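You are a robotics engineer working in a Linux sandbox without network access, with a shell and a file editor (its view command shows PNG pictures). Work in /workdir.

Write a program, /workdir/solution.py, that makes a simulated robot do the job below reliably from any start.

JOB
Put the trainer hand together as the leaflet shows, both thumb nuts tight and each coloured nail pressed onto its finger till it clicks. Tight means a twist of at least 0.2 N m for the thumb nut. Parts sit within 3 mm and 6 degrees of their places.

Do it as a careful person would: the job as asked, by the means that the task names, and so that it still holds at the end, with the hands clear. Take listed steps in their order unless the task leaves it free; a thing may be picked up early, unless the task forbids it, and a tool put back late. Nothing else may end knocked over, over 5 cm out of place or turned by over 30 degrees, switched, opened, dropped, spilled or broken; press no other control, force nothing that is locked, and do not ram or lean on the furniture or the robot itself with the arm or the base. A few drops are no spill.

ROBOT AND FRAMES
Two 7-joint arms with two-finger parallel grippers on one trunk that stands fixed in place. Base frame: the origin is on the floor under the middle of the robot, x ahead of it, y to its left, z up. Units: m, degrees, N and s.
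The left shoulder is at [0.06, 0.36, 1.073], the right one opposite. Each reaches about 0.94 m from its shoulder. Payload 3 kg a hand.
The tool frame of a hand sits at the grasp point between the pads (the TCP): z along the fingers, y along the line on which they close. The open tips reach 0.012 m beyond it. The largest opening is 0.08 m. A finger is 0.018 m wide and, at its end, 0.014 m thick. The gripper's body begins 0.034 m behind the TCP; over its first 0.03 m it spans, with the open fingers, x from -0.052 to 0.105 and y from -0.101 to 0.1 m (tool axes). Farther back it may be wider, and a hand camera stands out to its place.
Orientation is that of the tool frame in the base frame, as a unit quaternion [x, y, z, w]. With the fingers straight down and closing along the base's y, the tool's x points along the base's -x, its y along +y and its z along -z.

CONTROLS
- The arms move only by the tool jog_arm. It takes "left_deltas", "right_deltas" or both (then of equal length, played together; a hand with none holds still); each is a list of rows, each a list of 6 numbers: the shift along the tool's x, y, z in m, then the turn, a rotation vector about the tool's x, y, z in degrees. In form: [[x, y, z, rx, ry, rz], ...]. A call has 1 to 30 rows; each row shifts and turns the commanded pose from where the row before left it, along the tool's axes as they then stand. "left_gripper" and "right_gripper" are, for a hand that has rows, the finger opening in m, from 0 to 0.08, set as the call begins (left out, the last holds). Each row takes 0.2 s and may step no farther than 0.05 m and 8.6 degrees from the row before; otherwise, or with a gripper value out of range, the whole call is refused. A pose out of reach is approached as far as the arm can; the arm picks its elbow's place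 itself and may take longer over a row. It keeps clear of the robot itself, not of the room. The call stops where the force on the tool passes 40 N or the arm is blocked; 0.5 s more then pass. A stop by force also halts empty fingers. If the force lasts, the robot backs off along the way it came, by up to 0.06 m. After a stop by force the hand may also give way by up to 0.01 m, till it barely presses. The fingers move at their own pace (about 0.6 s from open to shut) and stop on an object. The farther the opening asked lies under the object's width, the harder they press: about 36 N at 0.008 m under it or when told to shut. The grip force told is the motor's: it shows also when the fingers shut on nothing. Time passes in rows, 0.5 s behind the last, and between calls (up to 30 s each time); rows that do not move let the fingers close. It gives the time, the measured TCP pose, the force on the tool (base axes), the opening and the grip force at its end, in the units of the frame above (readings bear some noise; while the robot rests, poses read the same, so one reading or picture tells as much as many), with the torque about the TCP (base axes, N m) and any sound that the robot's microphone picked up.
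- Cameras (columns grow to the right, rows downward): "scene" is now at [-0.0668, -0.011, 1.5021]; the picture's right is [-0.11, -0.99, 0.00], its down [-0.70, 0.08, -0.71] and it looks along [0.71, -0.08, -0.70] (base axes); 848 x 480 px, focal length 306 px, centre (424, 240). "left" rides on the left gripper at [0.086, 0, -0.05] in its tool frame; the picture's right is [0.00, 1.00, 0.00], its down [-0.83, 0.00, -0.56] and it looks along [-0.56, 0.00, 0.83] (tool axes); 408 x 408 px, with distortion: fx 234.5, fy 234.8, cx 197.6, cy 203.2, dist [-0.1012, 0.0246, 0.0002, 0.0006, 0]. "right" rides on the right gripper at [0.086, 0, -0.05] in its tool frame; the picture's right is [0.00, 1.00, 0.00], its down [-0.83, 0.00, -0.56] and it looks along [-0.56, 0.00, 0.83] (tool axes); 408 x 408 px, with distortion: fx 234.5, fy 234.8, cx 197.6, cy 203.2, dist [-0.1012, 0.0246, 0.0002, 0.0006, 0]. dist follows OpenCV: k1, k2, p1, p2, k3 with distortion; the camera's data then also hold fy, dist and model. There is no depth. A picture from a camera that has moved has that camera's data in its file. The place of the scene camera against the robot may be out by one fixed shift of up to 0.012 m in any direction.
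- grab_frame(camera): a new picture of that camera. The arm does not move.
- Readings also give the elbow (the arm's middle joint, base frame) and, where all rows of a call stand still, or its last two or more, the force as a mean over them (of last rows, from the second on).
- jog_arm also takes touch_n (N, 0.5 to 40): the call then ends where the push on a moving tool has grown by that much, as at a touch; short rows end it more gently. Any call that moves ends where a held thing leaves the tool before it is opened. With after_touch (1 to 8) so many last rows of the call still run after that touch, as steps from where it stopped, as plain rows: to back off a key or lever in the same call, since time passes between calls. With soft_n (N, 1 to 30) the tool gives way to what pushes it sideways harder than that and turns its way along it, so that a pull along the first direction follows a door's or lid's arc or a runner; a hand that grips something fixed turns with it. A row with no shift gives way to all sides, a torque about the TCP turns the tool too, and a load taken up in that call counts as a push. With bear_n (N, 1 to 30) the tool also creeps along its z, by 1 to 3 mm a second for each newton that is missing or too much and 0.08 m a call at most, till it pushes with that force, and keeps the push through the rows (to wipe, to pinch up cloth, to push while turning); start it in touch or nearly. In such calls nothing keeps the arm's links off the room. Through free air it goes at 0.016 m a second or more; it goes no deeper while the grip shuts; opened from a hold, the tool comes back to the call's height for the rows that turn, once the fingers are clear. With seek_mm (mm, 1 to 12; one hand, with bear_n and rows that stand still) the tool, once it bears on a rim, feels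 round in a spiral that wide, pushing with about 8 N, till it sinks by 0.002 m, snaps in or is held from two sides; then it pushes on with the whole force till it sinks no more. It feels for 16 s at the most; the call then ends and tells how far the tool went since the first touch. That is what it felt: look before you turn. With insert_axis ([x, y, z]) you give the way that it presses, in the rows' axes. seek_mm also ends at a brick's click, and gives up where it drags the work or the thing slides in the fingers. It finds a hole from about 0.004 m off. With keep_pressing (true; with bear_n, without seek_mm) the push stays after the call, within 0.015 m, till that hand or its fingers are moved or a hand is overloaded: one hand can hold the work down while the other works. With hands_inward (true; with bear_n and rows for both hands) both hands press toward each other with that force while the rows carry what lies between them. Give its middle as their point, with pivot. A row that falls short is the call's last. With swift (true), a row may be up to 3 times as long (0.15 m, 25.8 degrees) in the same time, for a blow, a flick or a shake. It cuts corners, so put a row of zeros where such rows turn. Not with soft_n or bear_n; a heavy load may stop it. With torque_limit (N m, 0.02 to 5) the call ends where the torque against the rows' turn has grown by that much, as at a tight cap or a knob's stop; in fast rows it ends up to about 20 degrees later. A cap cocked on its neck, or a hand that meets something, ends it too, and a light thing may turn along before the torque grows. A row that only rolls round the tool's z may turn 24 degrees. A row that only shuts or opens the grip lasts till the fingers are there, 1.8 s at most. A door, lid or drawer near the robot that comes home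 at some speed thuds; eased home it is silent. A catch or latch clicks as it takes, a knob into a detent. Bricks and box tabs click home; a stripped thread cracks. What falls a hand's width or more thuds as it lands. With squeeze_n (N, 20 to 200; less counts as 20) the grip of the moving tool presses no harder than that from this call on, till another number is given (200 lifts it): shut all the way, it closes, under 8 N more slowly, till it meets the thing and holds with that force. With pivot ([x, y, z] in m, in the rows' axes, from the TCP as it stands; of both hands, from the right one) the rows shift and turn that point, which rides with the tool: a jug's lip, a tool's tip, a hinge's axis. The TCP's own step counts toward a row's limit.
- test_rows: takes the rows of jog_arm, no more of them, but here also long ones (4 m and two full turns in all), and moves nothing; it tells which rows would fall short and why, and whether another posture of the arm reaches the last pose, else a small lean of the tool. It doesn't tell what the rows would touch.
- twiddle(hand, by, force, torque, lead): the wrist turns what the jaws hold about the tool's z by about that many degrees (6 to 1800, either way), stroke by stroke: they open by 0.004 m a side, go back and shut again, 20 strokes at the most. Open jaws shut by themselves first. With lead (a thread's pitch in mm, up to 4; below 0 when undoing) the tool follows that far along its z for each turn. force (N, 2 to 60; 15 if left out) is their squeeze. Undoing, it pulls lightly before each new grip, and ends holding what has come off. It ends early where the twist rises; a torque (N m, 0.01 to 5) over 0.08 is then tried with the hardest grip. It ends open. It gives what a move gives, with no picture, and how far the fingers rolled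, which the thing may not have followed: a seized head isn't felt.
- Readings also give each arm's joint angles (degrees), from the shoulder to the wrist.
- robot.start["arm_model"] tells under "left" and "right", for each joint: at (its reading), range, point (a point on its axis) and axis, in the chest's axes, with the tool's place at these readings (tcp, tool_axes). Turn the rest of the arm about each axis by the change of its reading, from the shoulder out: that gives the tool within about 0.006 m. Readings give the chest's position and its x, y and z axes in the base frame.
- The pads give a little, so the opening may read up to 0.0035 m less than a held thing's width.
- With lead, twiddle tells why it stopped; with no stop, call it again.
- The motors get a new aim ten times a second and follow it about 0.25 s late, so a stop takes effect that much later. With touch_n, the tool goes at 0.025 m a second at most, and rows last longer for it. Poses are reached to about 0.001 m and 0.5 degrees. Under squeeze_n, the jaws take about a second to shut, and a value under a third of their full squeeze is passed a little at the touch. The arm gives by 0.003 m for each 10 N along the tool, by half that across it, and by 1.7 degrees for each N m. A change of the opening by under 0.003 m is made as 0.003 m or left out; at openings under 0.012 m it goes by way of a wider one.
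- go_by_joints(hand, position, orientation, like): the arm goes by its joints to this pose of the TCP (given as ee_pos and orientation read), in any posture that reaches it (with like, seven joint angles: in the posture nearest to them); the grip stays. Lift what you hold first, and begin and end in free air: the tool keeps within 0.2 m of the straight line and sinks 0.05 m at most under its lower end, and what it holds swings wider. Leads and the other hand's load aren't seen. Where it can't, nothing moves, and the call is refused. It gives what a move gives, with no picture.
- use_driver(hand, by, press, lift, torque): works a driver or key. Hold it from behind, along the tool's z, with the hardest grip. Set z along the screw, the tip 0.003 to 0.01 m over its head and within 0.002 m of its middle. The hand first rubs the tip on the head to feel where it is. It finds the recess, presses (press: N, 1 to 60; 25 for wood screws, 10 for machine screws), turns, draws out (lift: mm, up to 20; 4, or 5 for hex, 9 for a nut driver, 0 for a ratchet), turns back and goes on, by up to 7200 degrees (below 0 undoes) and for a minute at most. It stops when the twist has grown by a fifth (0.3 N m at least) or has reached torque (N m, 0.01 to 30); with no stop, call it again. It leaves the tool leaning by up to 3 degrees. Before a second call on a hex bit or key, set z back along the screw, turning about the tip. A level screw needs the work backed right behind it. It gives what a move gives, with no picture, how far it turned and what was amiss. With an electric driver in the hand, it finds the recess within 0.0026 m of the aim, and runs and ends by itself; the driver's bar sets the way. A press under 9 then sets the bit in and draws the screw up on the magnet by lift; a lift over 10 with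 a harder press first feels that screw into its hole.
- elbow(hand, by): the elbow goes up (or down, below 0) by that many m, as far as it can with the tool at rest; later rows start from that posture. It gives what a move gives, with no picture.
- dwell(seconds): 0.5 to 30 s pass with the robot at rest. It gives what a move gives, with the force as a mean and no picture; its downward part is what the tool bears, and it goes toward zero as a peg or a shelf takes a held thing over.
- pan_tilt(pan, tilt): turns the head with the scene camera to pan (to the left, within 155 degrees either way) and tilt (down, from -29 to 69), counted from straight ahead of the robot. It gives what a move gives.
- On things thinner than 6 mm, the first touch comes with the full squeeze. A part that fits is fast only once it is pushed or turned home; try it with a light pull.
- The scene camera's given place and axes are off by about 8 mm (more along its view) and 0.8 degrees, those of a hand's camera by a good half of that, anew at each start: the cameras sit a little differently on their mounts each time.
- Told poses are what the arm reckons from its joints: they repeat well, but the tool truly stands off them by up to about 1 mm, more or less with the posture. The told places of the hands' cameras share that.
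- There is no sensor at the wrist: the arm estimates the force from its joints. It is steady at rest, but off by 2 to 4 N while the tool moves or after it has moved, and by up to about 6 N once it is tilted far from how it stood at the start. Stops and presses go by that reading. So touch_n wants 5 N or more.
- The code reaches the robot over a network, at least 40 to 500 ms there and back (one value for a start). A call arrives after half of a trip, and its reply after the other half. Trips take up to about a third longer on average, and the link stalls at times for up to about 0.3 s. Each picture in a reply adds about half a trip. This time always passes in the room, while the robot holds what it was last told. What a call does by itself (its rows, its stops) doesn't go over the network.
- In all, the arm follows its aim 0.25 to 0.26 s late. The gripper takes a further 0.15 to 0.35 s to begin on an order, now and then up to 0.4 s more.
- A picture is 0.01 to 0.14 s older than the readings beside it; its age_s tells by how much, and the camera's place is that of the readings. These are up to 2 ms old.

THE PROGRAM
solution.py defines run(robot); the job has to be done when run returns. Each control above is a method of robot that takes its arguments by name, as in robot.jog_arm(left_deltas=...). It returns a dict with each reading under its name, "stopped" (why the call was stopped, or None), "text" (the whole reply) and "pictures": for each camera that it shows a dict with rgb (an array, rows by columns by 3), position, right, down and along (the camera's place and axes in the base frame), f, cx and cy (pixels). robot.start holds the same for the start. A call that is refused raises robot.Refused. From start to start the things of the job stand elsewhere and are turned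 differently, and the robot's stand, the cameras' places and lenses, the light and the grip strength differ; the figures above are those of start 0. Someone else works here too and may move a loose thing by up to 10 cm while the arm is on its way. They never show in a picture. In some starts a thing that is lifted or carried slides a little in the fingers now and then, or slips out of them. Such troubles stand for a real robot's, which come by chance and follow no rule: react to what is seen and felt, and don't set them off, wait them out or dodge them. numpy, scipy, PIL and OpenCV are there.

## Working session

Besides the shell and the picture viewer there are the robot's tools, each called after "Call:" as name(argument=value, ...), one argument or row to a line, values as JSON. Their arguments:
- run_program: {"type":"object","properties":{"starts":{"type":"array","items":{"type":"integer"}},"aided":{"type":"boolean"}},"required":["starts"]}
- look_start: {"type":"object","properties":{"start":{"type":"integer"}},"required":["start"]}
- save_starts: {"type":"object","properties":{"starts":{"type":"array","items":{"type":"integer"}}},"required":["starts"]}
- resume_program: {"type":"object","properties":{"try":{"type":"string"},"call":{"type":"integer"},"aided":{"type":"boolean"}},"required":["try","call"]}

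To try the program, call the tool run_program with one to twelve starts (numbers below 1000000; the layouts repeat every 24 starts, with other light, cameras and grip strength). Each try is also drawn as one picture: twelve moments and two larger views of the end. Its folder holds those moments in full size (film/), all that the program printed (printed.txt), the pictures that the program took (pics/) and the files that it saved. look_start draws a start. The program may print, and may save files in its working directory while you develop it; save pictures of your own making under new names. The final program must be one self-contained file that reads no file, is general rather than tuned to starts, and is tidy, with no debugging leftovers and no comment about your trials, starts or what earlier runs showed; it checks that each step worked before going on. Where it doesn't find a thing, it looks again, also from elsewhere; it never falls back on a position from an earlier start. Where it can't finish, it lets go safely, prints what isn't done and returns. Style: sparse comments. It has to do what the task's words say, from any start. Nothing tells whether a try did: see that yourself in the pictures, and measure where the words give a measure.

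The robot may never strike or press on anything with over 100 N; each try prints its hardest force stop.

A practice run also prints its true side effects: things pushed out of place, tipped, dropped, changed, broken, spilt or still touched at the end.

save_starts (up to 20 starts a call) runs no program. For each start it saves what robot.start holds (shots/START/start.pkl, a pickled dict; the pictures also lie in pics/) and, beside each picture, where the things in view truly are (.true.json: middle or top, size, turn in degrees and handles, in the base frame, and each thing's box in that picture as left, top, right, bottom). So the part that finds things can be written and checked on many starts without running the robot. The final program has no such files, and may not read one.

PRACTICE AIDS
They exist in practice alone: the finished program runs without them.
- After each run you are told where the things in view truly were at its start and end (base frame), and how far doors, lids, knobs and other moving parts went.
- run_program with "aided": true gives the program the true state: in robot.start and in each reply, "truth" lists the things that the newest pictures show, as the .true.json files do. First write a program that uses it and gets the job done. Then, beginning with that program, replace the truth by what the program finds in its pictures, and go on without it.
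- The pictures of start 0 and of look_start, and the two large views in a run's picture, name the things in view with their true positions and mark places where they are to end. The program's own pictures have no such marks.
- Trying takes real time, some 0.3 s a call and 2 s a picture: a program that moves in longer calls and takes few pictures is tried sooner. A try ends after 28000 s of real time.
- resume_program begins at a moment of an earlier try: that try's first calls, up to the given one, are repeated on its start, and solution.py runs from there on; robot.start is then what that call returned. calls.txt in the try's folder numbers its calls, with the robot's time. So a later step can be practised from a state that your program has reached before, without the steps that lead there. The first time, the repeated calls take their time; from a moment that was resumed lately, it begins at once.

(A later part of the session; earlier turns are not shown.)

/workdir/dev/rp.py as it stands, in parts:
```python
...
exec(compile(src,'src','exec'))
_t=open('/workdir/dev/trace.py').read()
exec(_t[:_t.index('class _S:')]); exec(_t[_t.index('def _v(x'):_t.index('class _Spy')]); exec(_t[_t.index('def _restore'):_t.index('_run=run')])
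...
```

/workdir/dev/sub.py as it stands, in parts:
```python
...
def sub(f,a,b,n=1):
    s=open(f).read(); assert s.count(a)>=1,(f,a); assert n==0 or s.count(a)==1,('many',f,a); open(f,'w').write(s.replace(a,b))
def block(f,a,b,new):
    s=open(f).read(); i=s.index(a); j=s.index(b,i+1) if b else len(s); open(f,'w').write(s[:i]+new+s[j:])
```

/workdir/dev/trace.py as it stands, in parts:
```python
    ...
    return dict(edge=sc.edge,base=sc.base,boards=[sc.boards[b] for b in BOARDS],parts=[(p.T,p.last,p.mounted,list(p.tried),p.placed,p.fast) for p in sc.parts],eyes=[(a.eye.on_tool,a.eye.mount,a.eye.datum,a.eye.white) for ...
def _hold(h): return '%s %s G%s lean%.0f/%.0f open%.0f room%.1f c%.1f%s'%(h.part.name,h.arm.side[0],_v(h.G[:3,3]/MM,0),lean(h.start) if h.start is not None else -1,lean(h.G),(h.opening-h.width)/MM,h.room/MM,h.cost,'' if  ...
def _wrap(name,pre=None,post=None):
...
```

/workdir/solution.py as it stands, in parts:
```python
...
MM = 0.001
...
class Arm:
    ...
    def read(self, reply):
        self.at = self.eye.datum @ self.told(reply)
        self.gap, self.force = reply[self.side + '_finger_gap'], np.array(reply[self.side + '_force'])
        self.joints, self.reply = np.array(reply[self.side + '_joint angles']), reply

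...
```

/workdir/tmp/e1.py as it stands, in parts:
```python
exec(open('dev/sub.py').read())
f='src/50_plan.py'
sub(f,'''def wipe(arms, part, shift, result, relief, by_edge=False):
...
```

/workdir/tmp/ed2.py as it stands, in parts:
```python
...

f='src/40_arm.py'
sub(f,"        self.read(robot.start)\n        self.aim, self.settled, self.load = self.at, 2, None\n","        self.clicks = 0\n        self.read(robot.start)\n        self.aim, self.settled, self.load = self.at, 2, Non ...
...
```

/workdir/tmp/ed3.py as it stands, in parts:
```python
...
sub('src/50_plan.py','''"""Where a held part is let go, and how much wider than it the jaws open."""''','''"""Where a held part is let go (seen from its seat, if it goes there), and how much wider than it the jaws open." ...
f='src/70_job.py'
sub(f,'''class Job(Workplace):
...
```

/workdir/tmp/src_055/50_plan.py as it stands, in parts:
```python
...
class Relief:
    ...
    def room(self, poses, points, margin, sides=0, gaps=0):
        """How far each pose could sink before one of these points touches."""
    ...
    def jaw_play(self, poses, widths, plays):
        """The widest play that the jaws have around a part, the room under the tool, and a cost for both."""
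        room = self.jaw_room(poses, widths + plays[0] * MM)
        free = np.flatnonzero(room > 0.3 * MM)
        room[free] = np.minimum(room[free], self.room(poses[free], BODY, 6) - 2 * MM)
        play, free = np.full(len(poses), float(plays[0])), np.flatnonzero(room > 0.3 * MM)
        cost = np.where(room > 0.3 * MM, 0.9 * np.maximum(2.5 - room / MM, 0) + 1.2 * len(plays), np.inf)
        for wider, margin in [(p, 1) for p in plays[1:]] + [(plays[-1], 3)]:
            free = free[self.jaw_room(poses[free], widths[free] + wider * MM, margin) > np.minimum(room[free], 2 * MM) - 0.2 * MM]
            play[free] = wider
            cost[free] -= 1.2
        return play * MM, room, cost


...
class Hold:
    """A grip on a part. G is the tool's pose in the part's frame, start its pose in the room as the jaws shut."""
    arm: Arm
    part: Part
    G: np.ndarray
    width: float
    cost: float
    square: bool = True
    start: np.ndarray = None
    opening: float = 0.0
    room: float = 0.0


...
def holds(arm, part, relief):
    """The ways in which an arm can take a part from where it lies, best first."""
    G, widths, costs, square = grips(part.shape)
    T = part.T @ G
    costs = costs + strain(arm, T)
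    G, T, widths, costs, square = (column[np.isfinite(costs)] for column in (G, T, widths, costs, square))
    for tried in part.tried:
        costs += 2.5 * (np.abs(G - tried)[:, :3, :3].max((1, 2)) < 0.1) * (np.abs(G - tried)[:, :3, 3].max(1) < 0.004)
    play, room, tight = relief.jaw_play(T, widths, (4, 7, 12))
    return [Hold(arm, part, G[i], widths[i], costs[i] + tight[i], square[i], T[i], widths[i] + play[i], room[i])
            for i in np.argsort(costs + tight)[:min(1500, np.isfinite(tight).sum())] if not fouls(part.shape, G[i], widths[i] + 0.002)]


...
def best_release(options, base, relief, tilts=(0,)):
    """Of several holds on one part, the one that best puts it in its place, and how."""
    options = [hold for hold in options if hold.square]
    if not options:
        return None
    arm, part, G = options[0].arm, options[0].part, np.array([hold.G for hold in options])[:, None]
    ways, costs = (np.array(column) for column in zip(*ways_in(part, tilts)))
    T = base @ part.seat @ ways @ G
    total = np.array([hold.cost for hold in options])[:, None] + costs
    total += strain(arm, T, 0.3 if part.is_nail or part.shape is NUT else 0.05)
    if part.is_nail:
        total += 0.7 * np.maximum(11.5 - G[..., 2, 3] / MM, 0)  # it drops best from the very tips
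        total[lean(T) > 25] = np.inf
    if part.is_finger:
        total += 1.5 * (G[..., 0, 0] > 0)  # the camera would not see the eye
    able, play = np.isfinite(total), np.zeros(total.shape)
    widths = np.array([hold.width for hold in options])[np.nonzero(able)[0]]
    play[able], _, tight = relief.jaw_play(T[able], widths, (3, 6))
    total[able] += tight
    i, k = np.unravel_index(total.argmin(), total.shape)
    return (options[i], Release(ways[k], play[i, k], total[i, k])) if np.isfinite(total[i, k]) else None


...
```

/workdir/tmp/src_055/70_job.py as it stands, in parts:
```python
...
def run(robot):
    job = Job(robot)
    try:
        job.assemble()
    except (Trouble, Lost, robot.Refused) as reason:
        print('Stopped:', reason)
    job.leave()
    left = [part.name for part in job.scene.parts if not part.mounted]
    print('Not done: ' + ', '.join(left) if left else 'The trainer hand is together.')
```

```bash
cd /workdir && cat src/10_shapes.py src/20_vision.py src/30_search.py
```

```text
# ---------------------------------------------------------------- shapes (unions of convex pieces, sizes in mm)

def circle(r, at=(0, 0), n=24):
    a = np.arange(n) * 2 * np.pi / n
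    return np.c_[at[0] + r * np.cos(a), at[1] + r * np.sin(a)]


def oblong(x0, x1, y0, y1):
    return np.array([[x0, y0], [x1, y0], [x1, y1], [x0, y1]], float)


def prism(outline, z0, z1, corner=0.0, bevel=0.0):
    """A convex counter-clockwise outline, extruded, with rounded corners and bevelled edges."""
    outline = np.asarray(outline, float)
    rings = []
    steps = [(bevel, 0), (0.3 * bevel, 0.3 * bevel), (0, bevel)] if bevel else [(0, 0)]
    for inset, rise in steps:
        ring = outline
        if corner:
            ring = []
            for a, b, c in zip(np.roll(outline, 1, 0), outline, np.roll(outline, -1, 0)):
                m, n = (unit(np.array([e[1], -e[0]])) for e in (b - a, c - b))
                centre = b - corner * (m + n) / (1 + m @ n)
                ring += [centre + (corner - inset) * unit(m + (n - m) * t) for t in np.linspace(0, 1, 5)]
        rings += [np.c_[ring, np.full(len(ring), z)] for z in (z0 + rise, z1 - rise)]
    return np.vstack(rings)


def box(x0, x1, y0, y1, z0, z1):
    return prism(oblong(x0, x1, y0, y1), z0, z1)


class Solid:
    """A convex piece, as corners and as half-spaces."""

    def __init__(self, corners):
        self.corners = np.asarray(corners) * MM
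        planes = np.unique(ConvexHull(self.corners).equations.round(6), axis=0)
        self.normals, self.offsets = planes[:, :3], -planes[:, 3]
        self.centre = (self.corners.min(0) + self.corners.max(0)) / 2
        self.radius = np.linalg.norm(self.corners - self.centre, axis=1).max()

    def pierce(self, origins, directions, grown=0.0):
        """Where rays enter and leave; they miss where the first lies behind the second."""
        room = self.offsets + grown - origins @ self.normals.T
        rate = np.atleast_2d(directions) @ self.normals.T
        rate = np.where(np.abs(rate) < 1e-9, 1e-9, rate)
        t = room / rate
        return np.where(rate < 0, t, -np.inf).max(1), np.where(rate > 0, t, np.inf).min(1)


class Shape:
    """pieces show the part's colour, extras don't.

    holes are (x, y, z, radius, facing), with a negative radius for the rim of a coloured face. pinches are
    (x, y, z, closing direction, width, cost); rough ones only serve to move the part. rests are the turns
    about x in which it can lie, spins those about z that leave it the same.
    """

    def __init__(self, colour, pieces, holes=(), extras=(), pinches=(), rough=(), rests=(0, 180), spins=(0,)):
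        self.colour, self.pinches, self.rough, self.rests, self.spins = colour, list(pinches), list(rough), rests, spins
        self.pieces = [Solid(p) for p in pieces]
        self.extras = [Solid(p) for p in extras]
        self.solids = self.pieces + self.extras
        self.holes = [(np.array(h[:3]) * MM, h[3] * MM, h[4]) for h in holes]
        self.points = np.vstack([p.corners for p in self.pieces])
        self.corners = np.vstack([p.corners for p in self.solids])
        self.centre = (self.points.min(0) + self.points.max(0)) / 2
        self.radius = np.linalg.norm(self.corners - self.centre, axis=1).max()

# ---------------------------------------------------------------- pictures

# Direction (degrees), tolerance, least and greatest strength of (log R/G, log B/G).
COLOURS = {
    'skin': (-41, 19, 0.15, 0.62), 'brass': (-76, 16, 0.28, 9), 'cradle': (41, 22, 0.12, 0.42),
    'plum': (29, 16, 0.30, 9), 'pink': (31, 16, 0.33, 9), 'board': (135, 50, 0.045, 0.35),
    'purple': (63, 15, 0.42, 9), 'blue': (115, 20, 0.40, 9), 'red': (8, 14, 0.50, 9),
    'teal': (178, 24, 0.35, 9), 'yellow': (-84, 13, 0.45, 9)}


def likeness(rgb, colour):
    angle, spread, least, most = COLOURS[colour]
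    q = np.log(np.maximum(rgb, 0) + 5)
    u, v = q[..., 0] - q[..., 1], q[..., 2] - q[..., 1]
    strength = np.hypot(u, v)
    off = np.abs(wrap(np.degrees(np.arctan2(v, u)) - angle))
    terms = [(spread - off) / (0.6 * spread), (strength - least) / (0.6 * least), (most - strength) / (0.3 * most)]
    return np.clip(0.5 + np.min(terms, 0), 0, 1)


def look_alike(a, b):
    (angle_a, _, least_a, most_a), (angle_b, _, least_b, most_b) = COLOURS[a], COLOURS[b]
    return abs(angle_a - angle_b) < 25 and max(least_a, least_b) < min(most_a, most_b)


def tint(rgb, colour):
    if colour == 'board':
        return -rgb.mean(-1) / 2
    a = np.radians(COLOURS[colour][0])
    return np.cos(a) * (rgb[..., 0] - rgb[..., 1]) + np.sin(a) * (rgb[..., 2] - rgb[..., 1])


def sample(image, uv):
    uv = np.asarray(uv, np.float32)
    flat = uv.reshape(-1, uv.shape[-2], 2)
    out = cv2.remap(image, flat, None, cv2.INTER_LINEAR, borderMode=cv2.BORDER_REPLICATE)
    return out.reshape(uv.shape[:-1] + image.shape[2:])


def jaws(gap):
    """Convex pieces of the two gripper fingers in the tool frame."""
    g = gap / MM / 2
    parts = [box(-9.5, 9.5, g, g + 15, -5, 12.5),
             np.vstack([box(-10, 10, g + 8, g + 16, -5, -5), box(-11, 11, g + 17, g + 26, -22, -22)]),
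             box(-11, 11, g + 11, g + 27, -40, -21)]
    return [p * MM * (1, side, 1) for p in parts for side in (1, -1)]


def camera_pose(picture):
    axes = np.stack([picture[k] for k in ('right', 'down', 'along')], 1)
    return pose(picture['position'], Rotation.from_matrix(axes).as_matrix())


class Eye:
    """What has been learnt about one hand and its camera."""

    def __init__(self, on_tool):
        self.on_tool = on_tool
        self.mount, self.datum = np.eye(4), np.eye(4)
        self.white = np.ones(3, np.float32)


class View:
    def __init__(self, eye, picture, gap):
        self.eye, self.gap, self.raw = eye, gap, picture['rgb']
        self.told = camera_pose(picture)
        self.focal = np.array([picture['f'], picture.get('fy', picture['f'])])
        self.middle = np.array([picture['cx'], picture['cy']])
        self.dist = np.array(picture.get('dist', np.zeros(5)), float)
        self.size = np.array(self.raw.shape[1::-1])
        self.refresh()

    def refresh(self):
        self.rgb = self.raw.astype(np.float32) / self.eye.white
        self.maps = {}
        hidden = np.zeros(self.raw.shape[:2], np.uint8)
        body = box(-25, 22, -100, 100, -50, -35) * MM
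        to_camera = inv(self.eye.on_tool @ self.eye.mount)
        for piece in jaws(self.gap) + [body]:
            cv2.fillPoly(hidden, [self.polygon(put(to_camera, piece))], 1)
        hidden = cv2.dilate(hidden, np.ones((5, 5), np.uint8))
        hidden[:3], hidden[-3:], hidden[:, :3], hidden[:, -3:] = 1, 1, 1, 1
        self.open = 1 - hidden.astype(np.float32)

    @property
    def camera(self):
        return self.eye.datum @ self.told @ self.eye.mount

    def pixels(self, P):
        p = P[..., :2] / np.maximum(P[..., 2:], 1e-3)
        x, y = p[..., 0], p[..., 1]
        k1, k2, p1, p2, k3 = self.dist
        r = np.minimum(x * x + y * y, 3.0)
        bent = np.stack([x * k + 2 * p1 * x * y + p2 * (r + 2 * x * x),
                         y * k + p1 * (r + 2 * y * y) + 2 * p2 * x * y], -1)
        return np.clip(bent * self.focal + self.middle, -5000, 5000)

    def project(self, points):
        return self.pixels(put(inv(self.camera), points))

    def polygon(self, P, scale=1):
        ring = P[hull(P)]
        t = np.linspace(0, 1, 6, endpoint=False)[:, None]
        dense = ring[:, None] * (1 - t) + np.roll(ring, -1, 0)[:, None] * t
        return np.round(self.pixels(dense.reshape(-1, 3)) * scale).astype(np.int32)

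    def on_plane(self, uv, z):
        K = np.array([[self.focal[0], 0, self.middle[0]], [0, self.focal[1], self.middle[1]], [0, 0, 1]])
        n = cv2.undistortPoints(np.asarray(uv, float).reshape(-1, 1, 2), K, self.dist).reshape(-1, 2)
        C = self.camera
        rays = np.c_[n, np.ones(len(n))] @ C[:3, :3].T
        return C[:3, 3] + rays * ((z - C[2, 3]) / np.minimum(rays[:, 2], -1e-3))[:, None]

    def shows(self, colour):
        if colour not in self.maps:
            self.maps[colour] = likeness(cv2.GaussianBlur(self.rgb, (0, 0), 0.8), colour).astype(np.float32)
        return self.maps[colour]

    def plan(self, image, xs, ys, z):
        """The image as it falls on a level plane, and where that is in sight."""
        grid = np.stack(np.meshgrid(xs, ys, [z], indexing='ij'), -1)[:, :, 0]
        return sample(image, self.project(grid)), self.sees(grid)

    def sees(self, points):
        P = put(inv(self.camera), points)
        return (sample(self.open, self.pixels(P)) > 0.9) & (P[..., 2] > 0.02)

    def cover(self, things):
        mask = np.zeros(self.raw.shape[:2], np.uint8)
        for solids, T in things:
            M = inv(self.camera) @ T
            for solid in solids:
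                P = put(M, solid.corners)
                if P[:, 2].min() > 0.02:
                    cv2.fillPoly(mask, [self.polygon(P, 8)], 1, shift=3)
        return mask


def hull(P):
    flat = (P[:, :2] / np.maximum(P[:, 2:], 1e-3)).astype(np.float32)
    return cv2.convexHull(flat, returnPoints=False)[:, 0]


def outline(view, shape, M, spacing=2.5):
    """Points of the shape on its silhouette and hole rims, with the direction along the edge."""
    polygons, found = [], []
    for solid in shape.pieces:
        piece = solid.corners
        P = put(M, piece)
        if P[:, 2].min() < 0.004:
            continue
        order = hull(P)
        ring = piece[order]
        flat = P[order, :2] / P[order, 2:] * view.focal
        edge = np.roll(flat, -1, 0) - flat
        length = np.maximum(np.linalg.norm(edge, axis=1), 1e-9)
        start = np.r_[0, np.cumsum(length)]
        s = np.arange(0.5, start[-1], max(spacing, start[-1] / 400))
        i = np.searchsorted(start, s) - 1
        t = ((s - start[i]) / length[i])[:, None]
        along = np.roll(ring, -1, 0) - ring
        normal = np.c_[edge[:, 1], -edge[:, 0]] / length[:, None]
        polygons.append((normal, (normal * flat).sum(1)))
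        found.append((ring[i] + t * along[i], along[i], flat[i] + t * edge[i] + 1.2 * normal[i]))
    points, tangents, rims = [np.zeros((0, 3))], [np.zeros((0, 3))], [np.zeros(0, bool)]
    for k, (p, along, outside) in enumerate(found):
        free = np.ones(len(p), bool)
        for j, (normal, offset) in enumerate(polygons):
            if j != k:
                free &= (outside @ normal.T - offset).max(1) > 0
        points.append(p[free])
        tangents.append(along[free])
        rims.append(np.zeros(free.sum(), bool))
    lens = inv(M)[:3, 3]
    for centre, radius, facing in shape.holes:
        if facing * unit(lens - centre)[2] > 0.35 and put(M, centre)[2] > 0.02:
            ring = np.c_[circle(1, n=20), np.zeros(20)]
            points.append(centre + radius * ring)
            tangents.append(facing * np.cross(Z, ring))
            rims.append(np.ones(20, bool))
    return np.vstack(points), np.vstack(tangents), np.concatenate(rims)


def masked(P, rim, colour, others):
    """Which points (camera frame) lie behind other things, or before things of the same colour."""
    hidden = np.zeros(len(P), bool)
    depth = np.linalg.norm(P, axis=1)
    rays = P / depth[:, None]
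    for shape, M in others:
        lens = inv(M)[:3, 3]
        for solid in shape.solids:
            centre = put(M, solid.centre)
            near = np.flatnonzero(~hidden & (centre @ centre - (rays @ centre) ** 2 < (solid.radius + 0.002) ** 2))
            if len(near):
                alike = shape.colour == colour and solid in shape.pieces
                enter, leave = solid.pierce(lens, rays[near] @ M[:3, :3], 1.2 * MM * alike)
                behind = enter < depth[near] - (5 if alike else 2) * MM
                hidden[near] = (enter < leave) & (leave > 0) & (behind | (alike & ~rim[near]))
    return hidden


def edges(view, shape, M, reach, others):
    """Looks across the predicted outline for the real edge; M takes the shape into the camera frame."""
    points, tangents, rim = outline(view, shape, M)
    P = put(M, points)
    if not len(P):
        return None
    keep = (sample(view.open, view.pixels(P)) > 0.9) & (P[:, 2] > 0.02)
    keep[keep] = ~masked(P[keep], rim[keep], shape.colour, others)
    if not keep.any():
        return None
    points, tangents, rim, P = (a[keep] for a in (points, tangents, rim, P))
    uv, per_mm = view.pixels(P), view.focal[0] * MM / P[:, 2]
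    tangents = tangents / np.maximum(np.linalg.norm(tangents, axis=1), 1e-12)[:, None]
    along = view.pixels(P + 1e-5 * tangents @ M[:3, :3].T) - uv
    normal = np.c_[along[:, 1], -along[:, 0]] / np.maximum(np.linalg.norm(along, axis=1), 1e-12)[:, None]
    span = np.clip(reach * per_mm, 2, 30)[:, None]
    s = np.arange(-np.ceil(span.max()) - 4, np.ceil(span.max()) + 4.01, 0.5)
    line = uv[:, None] + s[:, None] * normal[:, None]
    rgb = sample(view.rgb, line)
    like = ndimage.uniform_filter1d(sample(view.shows(shape.colour), line), 3, 1)
    inner, outer = np.roll(like, 5, 1), np.roll(like, -5, 1)
    light = ndimage.uniform_filter1d(rgb.mean(2), 9, 1) + 15
    slope = -ndimage.gaussian_filter1d(tint(rgb, shape.colour), 1.6, 1, order=1)
    weight = inner * (1 - outer)
    if rim.any():
        slope[rim] = ndimage.gaussian_filter1d(tint(rgb[rim], shape.colour) + rgb[rim].mean(2) / 2, 1.4, 1, order=1) * -1
        weight[rim] = inner[rim] * (np.abs(s) <= np.maximum(2.5 * per_mm[rim, None], 2))
    peak = (slope >= np.roll(slope, 1, 1)) & (slope > np.roll(slope, -1, 1)) & (np.abs(s) <= span)
    peak &= (weight > 0.3) & (slope > np.where(rim, 0.03, 0.008)[:, None] * light)
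    peak &= sample(view.open, line) > 0.9
    merit = peak * np.sqrt(np.abs(slope)) * weight / (1 + (s / (0.8 * span)) ** 2)
    k = np.clip(merit.argmax(1), 1, len(s) - 2)
    i = np.arange(len(k))
    a, b, c = slope[i, k - 1], slope[i, k], slope[i, k + 1]
    shift = s[k] + 0.25 * np.clip((a - c) / np.minimum(a - 2 * b + c, -1e-9), -1, 1)
    hit = merit[i, k] > 0
    return dict(count=len(hit), points=points[hit], normal=normal[hit], rim=rim[hit], span=span[hit, 0],
                grain=np.maximum(0.8, 0.4 * per_mm[hit]), target=(uv + shift[:, None] * normal)[hit])


def misfit(view, M, seen):
    """Edge distances in pixels, and their derivatives by the shape's pose and by the camera's."""
    p, n = seen['points'], seen['normal']
    P = put(M, p)
    uv = view.pixels(P + 1e-6 * np.eye(4, 3)[:, None])
    g = ((uv[:3] - uv[3]) * n).sum(2).T / 1e-6
    local = g @ M[:3, :3]
    return ((uv[3] - seen['target']) * n).sum(1), np.c_[local, np.cross(p, local)], -np.c_[g, np.cross(P, g)]


class Fit:
    """The pose T of a rigid set of shapes, refined on the edges in some views.

    sigma ties it to the pose given, about the pivot. A held set is fitted in the tool frame; with mounts, the cameras are fitted too.
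    score is the share of the outline in sight that was found, count the number of its points, holes the rims found.
    """

    def __init__(self, members, T, views, sigma, reaches, others=(), pivot=None, held=False, mounts=False):
        self.shape, prior = members[0][0], T
        C = pose(self.shape.centre if pivot is None else pivot)
        eyes = list({id(v.eye): v.eye for v in views}.values()) if mounts else []
        slack = np.zeros((len(views), 6))
        loose = sigmas(0.35, 0.07) * (1 if len(views) > 1 and not held else 0.01)
        ties = 1 / np.concatenate([sigma] + [loose] * len(views) + [sigmas(7, 0.8)] * len(eyes)) ** 2

        def lens(k):
            eye = views[k].eye
            return inv(eye.on_tool @ eye.mount if held else views[k].camera @ exp(slack[k]))

        for reach in reaches:
            seen = []
            for k, view in enumerate(views):
                L = lens(k)
                around = [(s, (inv(view.camera) if held else L) @ P) for s, P in others]
                for i, (shape, offset) in enumerate(members):
                    rest = [(s, L @ T @ P) for j, (s, P) in enumerate(members) if j != i]
                    found = edges(view, shape, L @ T @ offset, reach, around + rest)
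                    if found:
                        found['points'] = put(offset, found['points'])
                        seen.append((k, found))
            for width in (1.2, 0.7, 0.5):
                state = np.concatenate([log(inv(prior @ C) @ T @ C), slack.ravel()] + [log(e.mount) for e in eyes])
                H, g = np.diag(ties), ties * state
                for k, found in seen:
                    r, by_pose, by_camera = misfit(views[k], lens(k) @ T, found)
                    by_pose[:, 3:] -= np.cross(C[:3, 3], by_pose[:, :3])
                    blocks = [0, 1 + k] + ([1 + len(views) + eyes.index(views[k].eye)] if mounts else [])
                    J = np.hstack([by_pose] + [by_camera] * (len(blocks) - 1) + [r[:, None]])
                    w = np.where(found['rim'], 1.2, 0.6) / (found['grain'] * (1 + (r / (width * found['span'])) ** 2)) ** 2
                    bleed = J.T @ (w * ~found['rim'])
                    N = J.T @ (J * w[:, None]) - np.outer(bleed, bleed) / (w @ ~found['rim'] + 1 / 0.3 ** 2)
                    index = (6 * np.array(blocks)[:, None] + np.arange(6)).ravel()
                    H[np.ix_(index, index)] += N[:-1, :-1]
                    g[index] += N[:-1, -1]
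                d = -np.linalg.solve(H, g).reshape(-1, 6)
                T = T @ C @ exp(d[0]) @ inv(C)
                slack += d[1:1 + len(views)]
                for eye, change in zip(eyes, d[1 + len(views):]):
                    eye.mount = eye.mount @ exp(change)
        self.T, self.count = T, sum(found['count'] for _, found in seen)
        close = [np.exp(-0.5 * (misfit(views[k], lens(k) @ T, found)[0] / found['grain']) ** 2) for k, found in seen]
        self.score = sum(c.sum() for c in close) / max(self.count, 30)
        self.holes = sum(c[found['rim']].sum() for c, (_, found) in zip(close, seen)) / 20 / len(views)


# ---------------------------------------------------------------- finding things

CELL = 2 * MM
XS, YS = np.arange(0.46, 0.98, CELL), np.arange(-0.68, 0.68, CELL)
ALONE = np.eye(4)
CLOSE = (5, 3.5, 2.5, 1.8, 1.3)  # mm within which edges are sought, round by round


def white_of(view):
    """The colour cast, taken from the commonest colour on the table top."""
    image, seen = view.plan(view.raw.astype(np.float32), np.arange(0.6, 0.9, 0.004), np.arange(-0.3, 0.3, 0.004), TABLE)
    q = np.log(image[seen] + 5)
    q -= q[:, 1:2]
    mode = np.median(q, 0)
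    for radius in (0.15, 0.08, 0.05, 0.04):
        mode = np.median(q[np.linalg.norm(q - mode, axis=1) < radius], 0)
    return np.exp(mode).astype(np.float32)


def front_edge(views):
    """The table's near edge as a line x = a * y + b: where the grey top gives way to the floor."""
    points = []
    for view in views:
        image, seen = view.plan(view.rgb, XS, YS, TABLE)
        q = np.log(cv2.blur(image, (5, 1)) + 5)
        beyond = seen & (np.hypot(q[..., 0] - q[..., 1], q[..., 2] - q[..., 1]) > 0.22)
        top = ndimage.minimum_filter1d(seen & ~beyond, 9, 0, origin=-4)
        rows, columns = np.nonzero(beyond[:-1] & top[1:] & (XS[:-1, None] < 0.66))
        points.append(np.c_[XS[rows + 1], YS[columns]])
    x, y = np.vstack(points).T
    lines = [(a, b) for a in np.arange(-0.16, 0.161, 0.01) for b in np.arange(0.47, 0.66, 0.002)]
    a, b = max(lines, key=lambda line: (np.abs(line[0] * y + line[1] - x) < 0.003).sum())
    near = np.abs(a * y + b - x) < 0.005
    return np.polyfit(y[near], x[near], 1) if near.sum() > 60 else None


def signs(view, colour, known):
    """1 where the view shows the colour, -1 where it doesn't, 0 where known things of such a colour are."""
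    taken = view.cover([(shape.pieces, T) for shape, T in known if look_alike(shape.colour, colour)])
    return (2 * view.shows(colour) - 1) * (1 - cv2.dilate(taken, np.ones((3, 3), np.uint8))) * view.open


def stamp(things, size):
    image = np.zeros((2 * size + 1, 2 * size + 1), np.uint8)
    for shape, T in things:
        for solid in shape.pieces:
            ring = np.round((put(T, solid.corners)[:, 1::-1] / CELL + size) * 8).astype(np.int32)
            cv2.fillConvexPoly(image, cv2.convexHull(ring), 1, shift=3)
    return image


def hunt(members, views, heights, known, count, where, yaws=range(0, 360, 10), margin=4):
    """The likeliest level poses for a set of shapes, matched on plan views at some heights of its origin."""
    middle = members[0][0].centre * (1, 1, 0)
    size = int(max(np.abs(put(T, s.points) - middle).max() for s, T in members) * 1.42 / CELL) + margin + 1
    scores = np.zeros((len(heights), len(yaws), len(XS), len(YS)), np.float32)
    colours = {shape.colour for shape, _ in members}
    for colour in colours:
        alike = [(shape, T) for shape, T in members if shape.colour == colour]
        level = np.mean([put(T, shape.centre)[2] for shape, T in alike])
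        maps, kernels = [signs(view, colour, known) for view in views], []
        for yaw in yaws:
            inside = stamp([(shape, turn(Z, yaw) @ pose(-middle) @ T) for shape, T in alike], size)
            ring = cv2.dilate(inside, np.ones((2 * margin + 1,) * 2, np.uint8)) - cv2.dilate(inside, np.ones((3, 3), np.uint8))
            kernels.append((inside / inside.sum() - 0.6 * ring / ring.sum()).astype(np.float32))
        for k, z in enumerate(heights):
            plans = [view.plan(image, XS, YS, z + level) for view, image in zip(views, maps)]
            shown = sum((1 + image) * seen for image, seen in plans) / np.maximum(2 * sum(seen for _, seen in plans), 2 + (len(views) > 2))
            for j, kernel in enumerate(kernels):
                scores[k, j] += cv2.filter2D(shown.astype(np.float32), -1, kernel) / len(colours)
    scores *= where
    found = []
    for _ in range(count):
        k, j, row, column = np.unravel_index(scores.argmax(), scores.shape)
        if scores[k, j, row, column] < 0.08:
            break
        found.append(pose((XS[row], YS[column], heights[k])) @ turn(Z, yaws[j]) @ pose(-middle))
        similar = np.abs(wrap(2.0 * (np.array(yaws) - yaws[j]))) < 70
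        scores[:, similar, max(row - 9, 0):row + 10, max(column - 9, 0):column + 10] = 0
    return found


def level_sigmas(T, mm, degrees, tilt):
    return sigmas(mm, tilt + (degrees - tilt) * np.abs(T[2, :3]))


def judge(shape, T, views, others, reaches):
    """A fit with a merit by which rival shapes and poses can be compared; area is the colour it explains, in mm2."""
    fit = Fit([(shape, ALONE)], T, views, level_sigmas(T, 10, 20, 12), reaches, others)
    fit.area = 0
    for view in views:
        pixel = put(inv(view.camera) @ fit.T, shape.centre)[2] / view.focal[0] / MM
        fit.area += (signs(view, shape.colour, others) * view.cover([(shape.pieces, fit.T)])).sum() * pixel ** 2 / len(views)
    fit.merit = fit.score + 0.2 * fit.holes + 0.3 * np.log(max(fit.area, 1) / 100) + 0.04 * (fit.T[2, 2] > 0.7)
    return fit


def examine(shape, centre, yaw, views, others, reaches):
    """The best fit of a part near a place, over the ways in which it can lie."""
    poses = [pose(centre) @ turn(Z, yaw + flip) @ turn(X, rest) @ pose(-shape.centre)
             for rest in shape.rests for flip in ((0, 90, 180, 270) if shape is NUT else (0, 180))
             if not (flip and len(shape.spins) > 1 and rest % 180 == 0)]
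    return max((judge(shape, T, views, others, reaches) for T in poses), key=lambda fit: fit.merit)


def nearest_views(views, point, count=3):
    views = [view for view in views if view.sees(point[None])[0]]
    return sorted(views, key=lambda view: np.linalg.norm(view.camera[:3, 3] - point))[:count]
```

View /workdir/runs/056_start141/film.png

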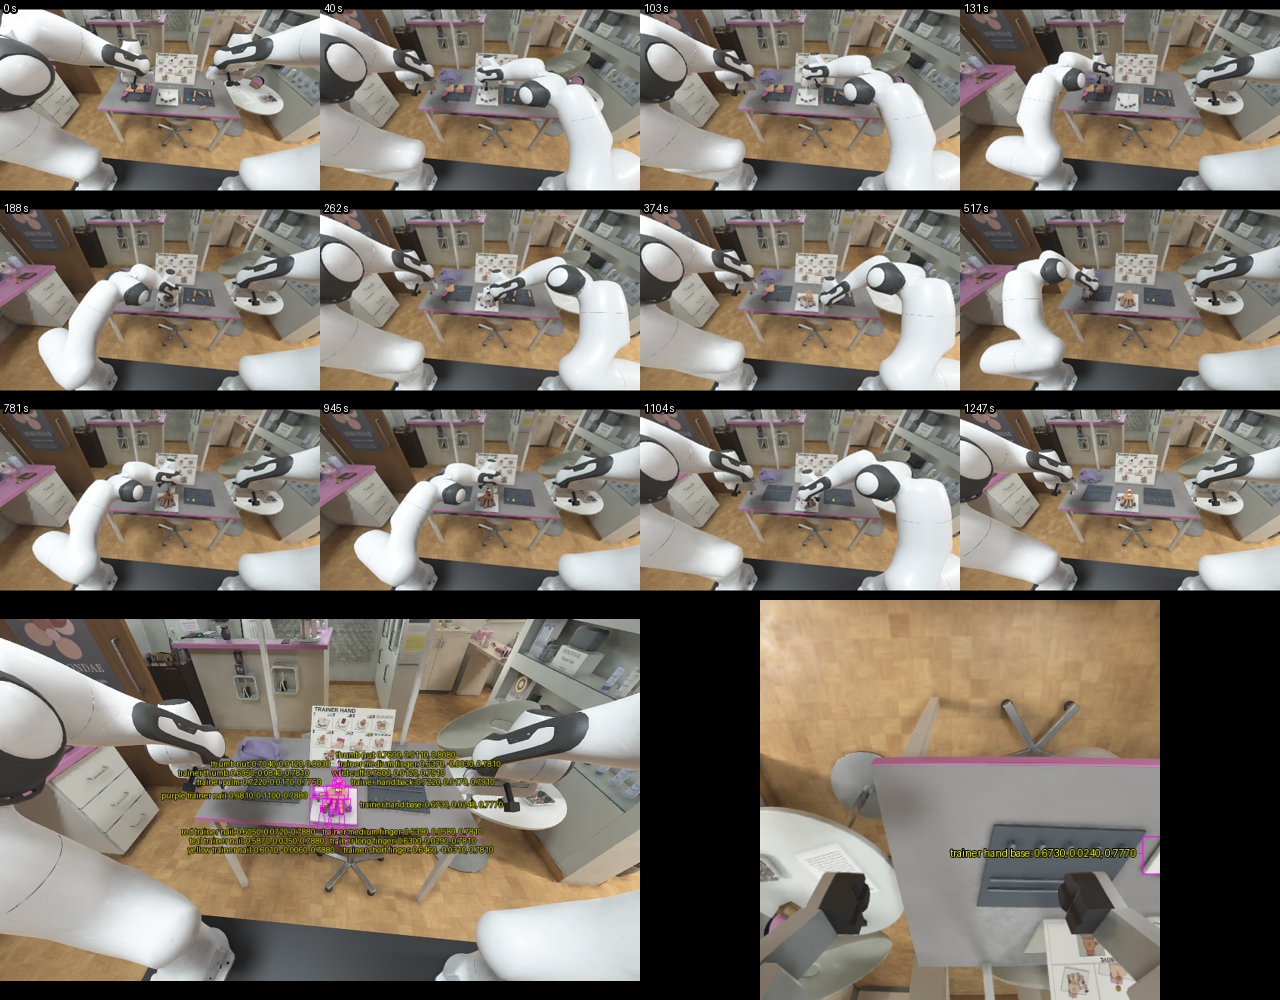

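```bash
cd /workdir && python3 - <<'EOF'
exec(open('dev/sub.py').read())
J='src/70_job.py'
sub(J,'''    except (Trouble, Lost, robot.Refused) as reason:
        print('Stopped:', reason)
''','''    except Exception as reason:
        print('Stopped:', repr(reason))
''')
EOF
./mk.sh; python3 - <<'EOF'
import ast,re,collections
s=open('/workdir/solution.py').read(); t=ast.parse(s)
words=collections.Counter(re.findall(r'[A-Za-z_]\w*',s))
names={n.name for n in ast.walk(t) if isinstance(n,(ast.FunctionDef,ast.ClassDef))}|{n.id for n in ast.walk(t) if isinstance(n,ast.Name)}|{n.attr for n in ast.walk(t) if isinstance(n,ast.Attribute) and isinstance(n.ctx,ast.Store)}|{a.arg for n in ast.walk(t) if isinstance(n,ast.arguments) for a in n.args}
print([n for n in names if words[n]==1])
for f in ast.walk(t):
    if isinstance(f,ast.FunctionDef):
        loads={n.id for n in ast.walk(f) if isinstance(n,ast.Name) and isinstance(n.ctx,ast.Load)}
        st={n.id for n in ast.walk(f) if isinstance(n,ast.Name) and isinstance(n.ctx,ast.Store)}|{a.arg for a in f.args.args}
        u=st-loads-{'_','self'}
        if u: print(f.name,u)
print(max(map(len,s.splitlines())), sum(len(l)>130 for l in s.splitlines()), len(s))
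print(re.findall(r'.*\n\n\n\n.*',s)); print([m.start() for m in re.finditer(r'[^\n]\n\n# -----',s)])
print([l for l in s.splitlines() if '#' in l and not l.startswith('# ---')])
EOF
grep -n "\.room\b" solution.py | head -20
```

```text
2104 solution.py
['dict', 'on_plane', 'getattr', 'isinstance', 'tuple', 'str', 'repr', 'id', 'slice']
139 12 101406
[]
[11280, 39026]
['TABLE = 0.74  # the datum for heights; each arm feels how far off it its own readings are', '# Frames: base and plates at the front stud with y toward the wrist, fingers at the eye and nails at the socket', '# with x toward the tip; z = 0 is the underside.', '# The leaflet: pin, heading, length, half width and nail of each finger.', '# Direction (degrees), tolerance, least and greatest strength of (log R/G, log B/G).', 'CLOSE = (5, 3.5, 2.5, 1.8, 1.3)  # mm within which edges are sought, round by round', '                d[:3] = d[:3].round(4)  # as the robot does', '        total += 0.7 * np.maximum(11.5 - G[..., 2, 3] / MM, 0)  # it drops best from the very tips', '        total += 1.5 * (G[..., 0, 0] > 0)  # the camera would not see the eye', '# Where the jaws may stand on a part, in mm along and across it from its middle.', '# Where to feel for a pin, in mm along and across the finger.', '        hold.G = hold.G @ exp(log(inv(start) @ arm.at) * (1, 0, 1, 0, 1, 0))  # the pads set the rest right', '            self.lower(arm, pose(T[:3, 3] - sunk * Z, arm.aim[:3, :3]))  # the jaws creep on the nut']
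1066:        return np.minimum(self.room(poses, TIPS[0], margin, TIPS[1], gaps),
1067:                          self.room(poses, KNUCKLES[0], max(margin, 3), KNUCKLES[1], gaps) - MM)
1070:        return np.minimum(self.jaw_room(poses, gaps, margin), self.room(poses, BODY, 6) - 2 * MM)
1076:        room[free] = np.minimum(room[free], self.room(poses[free], BODY, 6) - 2 * MM)
1349:        result = raised(result, -max(relief.room(result[None], part.shape.corners, 0)[0], 0))
1449:            room = np.minimum(room, relief.room(path @ inv(arm.load.G), envelope(arm.load.part.shape), 6))
1458:        room = self.room(arm, path, self.relief(), opening)
1496:            for over in poses[arm.reaches(poses, 0.004) & (self.room(arm, poses, self.relief(), opening) > 0.01)][:1]:
```

```bash
cd /workdir && python3 - <<'EOF'
exec(open('dev/sub.py').read())
import re
V,P='src/20_vision.py','src/50_plan.py'
block(V,"    def on_plane","    def shows","")
sub(P,'''    opening: float = 0.0
    room: float = 0.0
''','''    opening: float = 0.0
''')
sub(P,"widths[i] + play[i], room[i])","widths[i] + play[i])")
sub(P,"    play, room, tight = relief","    play, tight = relief")
sub(P,"play[able], _, tight =","play[able], tight =")
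sub(P,"        return play * MM, room, cost","        return play * MM, cost")
sub(P,'"""The widest play that the jaws have around a part, the room under the tool, and a cost for both."""','"""The widest play that the jaws have around a part, and a cost for the lack of play and room."""')
sub('dev/trace.py',"open%.0f room%.1f c","open%.0f c"); sub('dev/trace.py',",h.room/MM","")
s=open(V).read(); s=re.sub(r'\bflat\b','xy',s); open(V,'w').write('\n'+s if not s.startswith('\n\n') else s)
f='src/40_arm.py'; s=open(f).read(); open(f,'w').write('\n'+s if not s.startswith('\n\n') else s)
EOF
./mk.sh; grep -n "xy" src/20_vision.py; grep -n -B3 "^# -----" solution.py | grep -v "^--" | cut -c1-90 | head -70; awk 'length>130{print FILENAME": "FNR": "length}' src/*.py
```

```text
2098 solution.py
37:    xy = uv.reshape(-1, uv.shape[-2], 2)
38:    out = cv2.remap(image, xy, None, cv2.INTER_LINEAR, borderMode=cv2.BORDER_REPLICATE)
136:    xy = (P[:, :2] / np.maximum(P[:, 2:], 1e-3)).astype(np.float32)
137:    return cv2.convexHull(xy, returnPoints=False)[:, 0]
150:        xy = P[order, :2] / P[order, 2:] * view.focal
151:        edge = np.roll(xy, -1, 0) - xy
159:        polygons.append((normal, (normal * xy).sum(1)))
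160:        found.append((ring[i] + t * along[i], along[i], xy[i] + t * edge[i] + 1.2 * normal[i]))
16-TABLE = 0.74  # the datum for heights; each arm feels how far off it its own readings a
17-
18-
19:# ---------------------------------------------------------------- poses
85-    return np.r_[np.ones(3) * np.asarray(mm) * MM, np.radians(np.ones(3) * np.asarray(d
86-
87-
88:# ---------------------------------------------------------------- shapes (unions of co
156-        self.radius = np.linalg.norm(self.corners - self.centre, axis=1).max()
157-
158-
159:# ---------------------------------------------------------------- the kit
268-NAILS = {d[4]: nail_shape(d[4]) for d in DIGITS.values()}
269-
270-
271:# ---------------------------------------------------------------- pictures
568-        self.holes = sum(c[found['rim']].sum() for c, (_, found) in zip(close, seen)) 
569-
570-
571:# ---------------------------------------------------------------- finding things
824-                parts[i].T = fits[i][j].T
825-
826-
827:# ---------------------------------------------------------------- arms
981-        return pose(target - rotation[:3, :3] @ put(lens, distance * ray), rotation[:3
982-
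983-
984:# ---------------------------------------------------------------- room for the grippe
1078-        return play * MM, cost
1079-
1080-
1081:# ---------------------------------------------------------------- grips
1194-    return (options[i], Release(ways[k], play[i, k], total[i, k])) if np.isfinite(tot
1195-
1196-
1197:# ---------------------------------------------------------------- putting a part dow
1261-    return flat(655, 7 * arm.sign, 950) @ turn(X, -90 * arm.sign) @ DOWN
1262-
1263-
1264:# ---------------------------------------------------------------- moving a part with
1359-    return None
1360-
1361-
1362:# ---------------------------------------------------------------- where the base has
1403-    return best[1]
1404-
1405-
1406:# ---------------------------------------------------------------- moving and looking
1655-        raise Lost(f'the {part.name} is nowhere to be seen')
1656-
1657-
1658:# ---------------------------------------------------------------- the job
src/20_vision.py: 251: 134
src/30_search.py: 70: 139
src/32_scene.py: 47: 131
src/32_scene.py: 117: 134
src/50_plan.py: 127: 131
src/50_plan.py: 178: 135
src/50_plan.py: 250: 131
src/60_moves.py: 38: 134
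src/60_moves.py: 132: 131
src/60_moves.py: 249: 133
src/70_job.py: 89: 135
src/70_job.py: 345: 134
```

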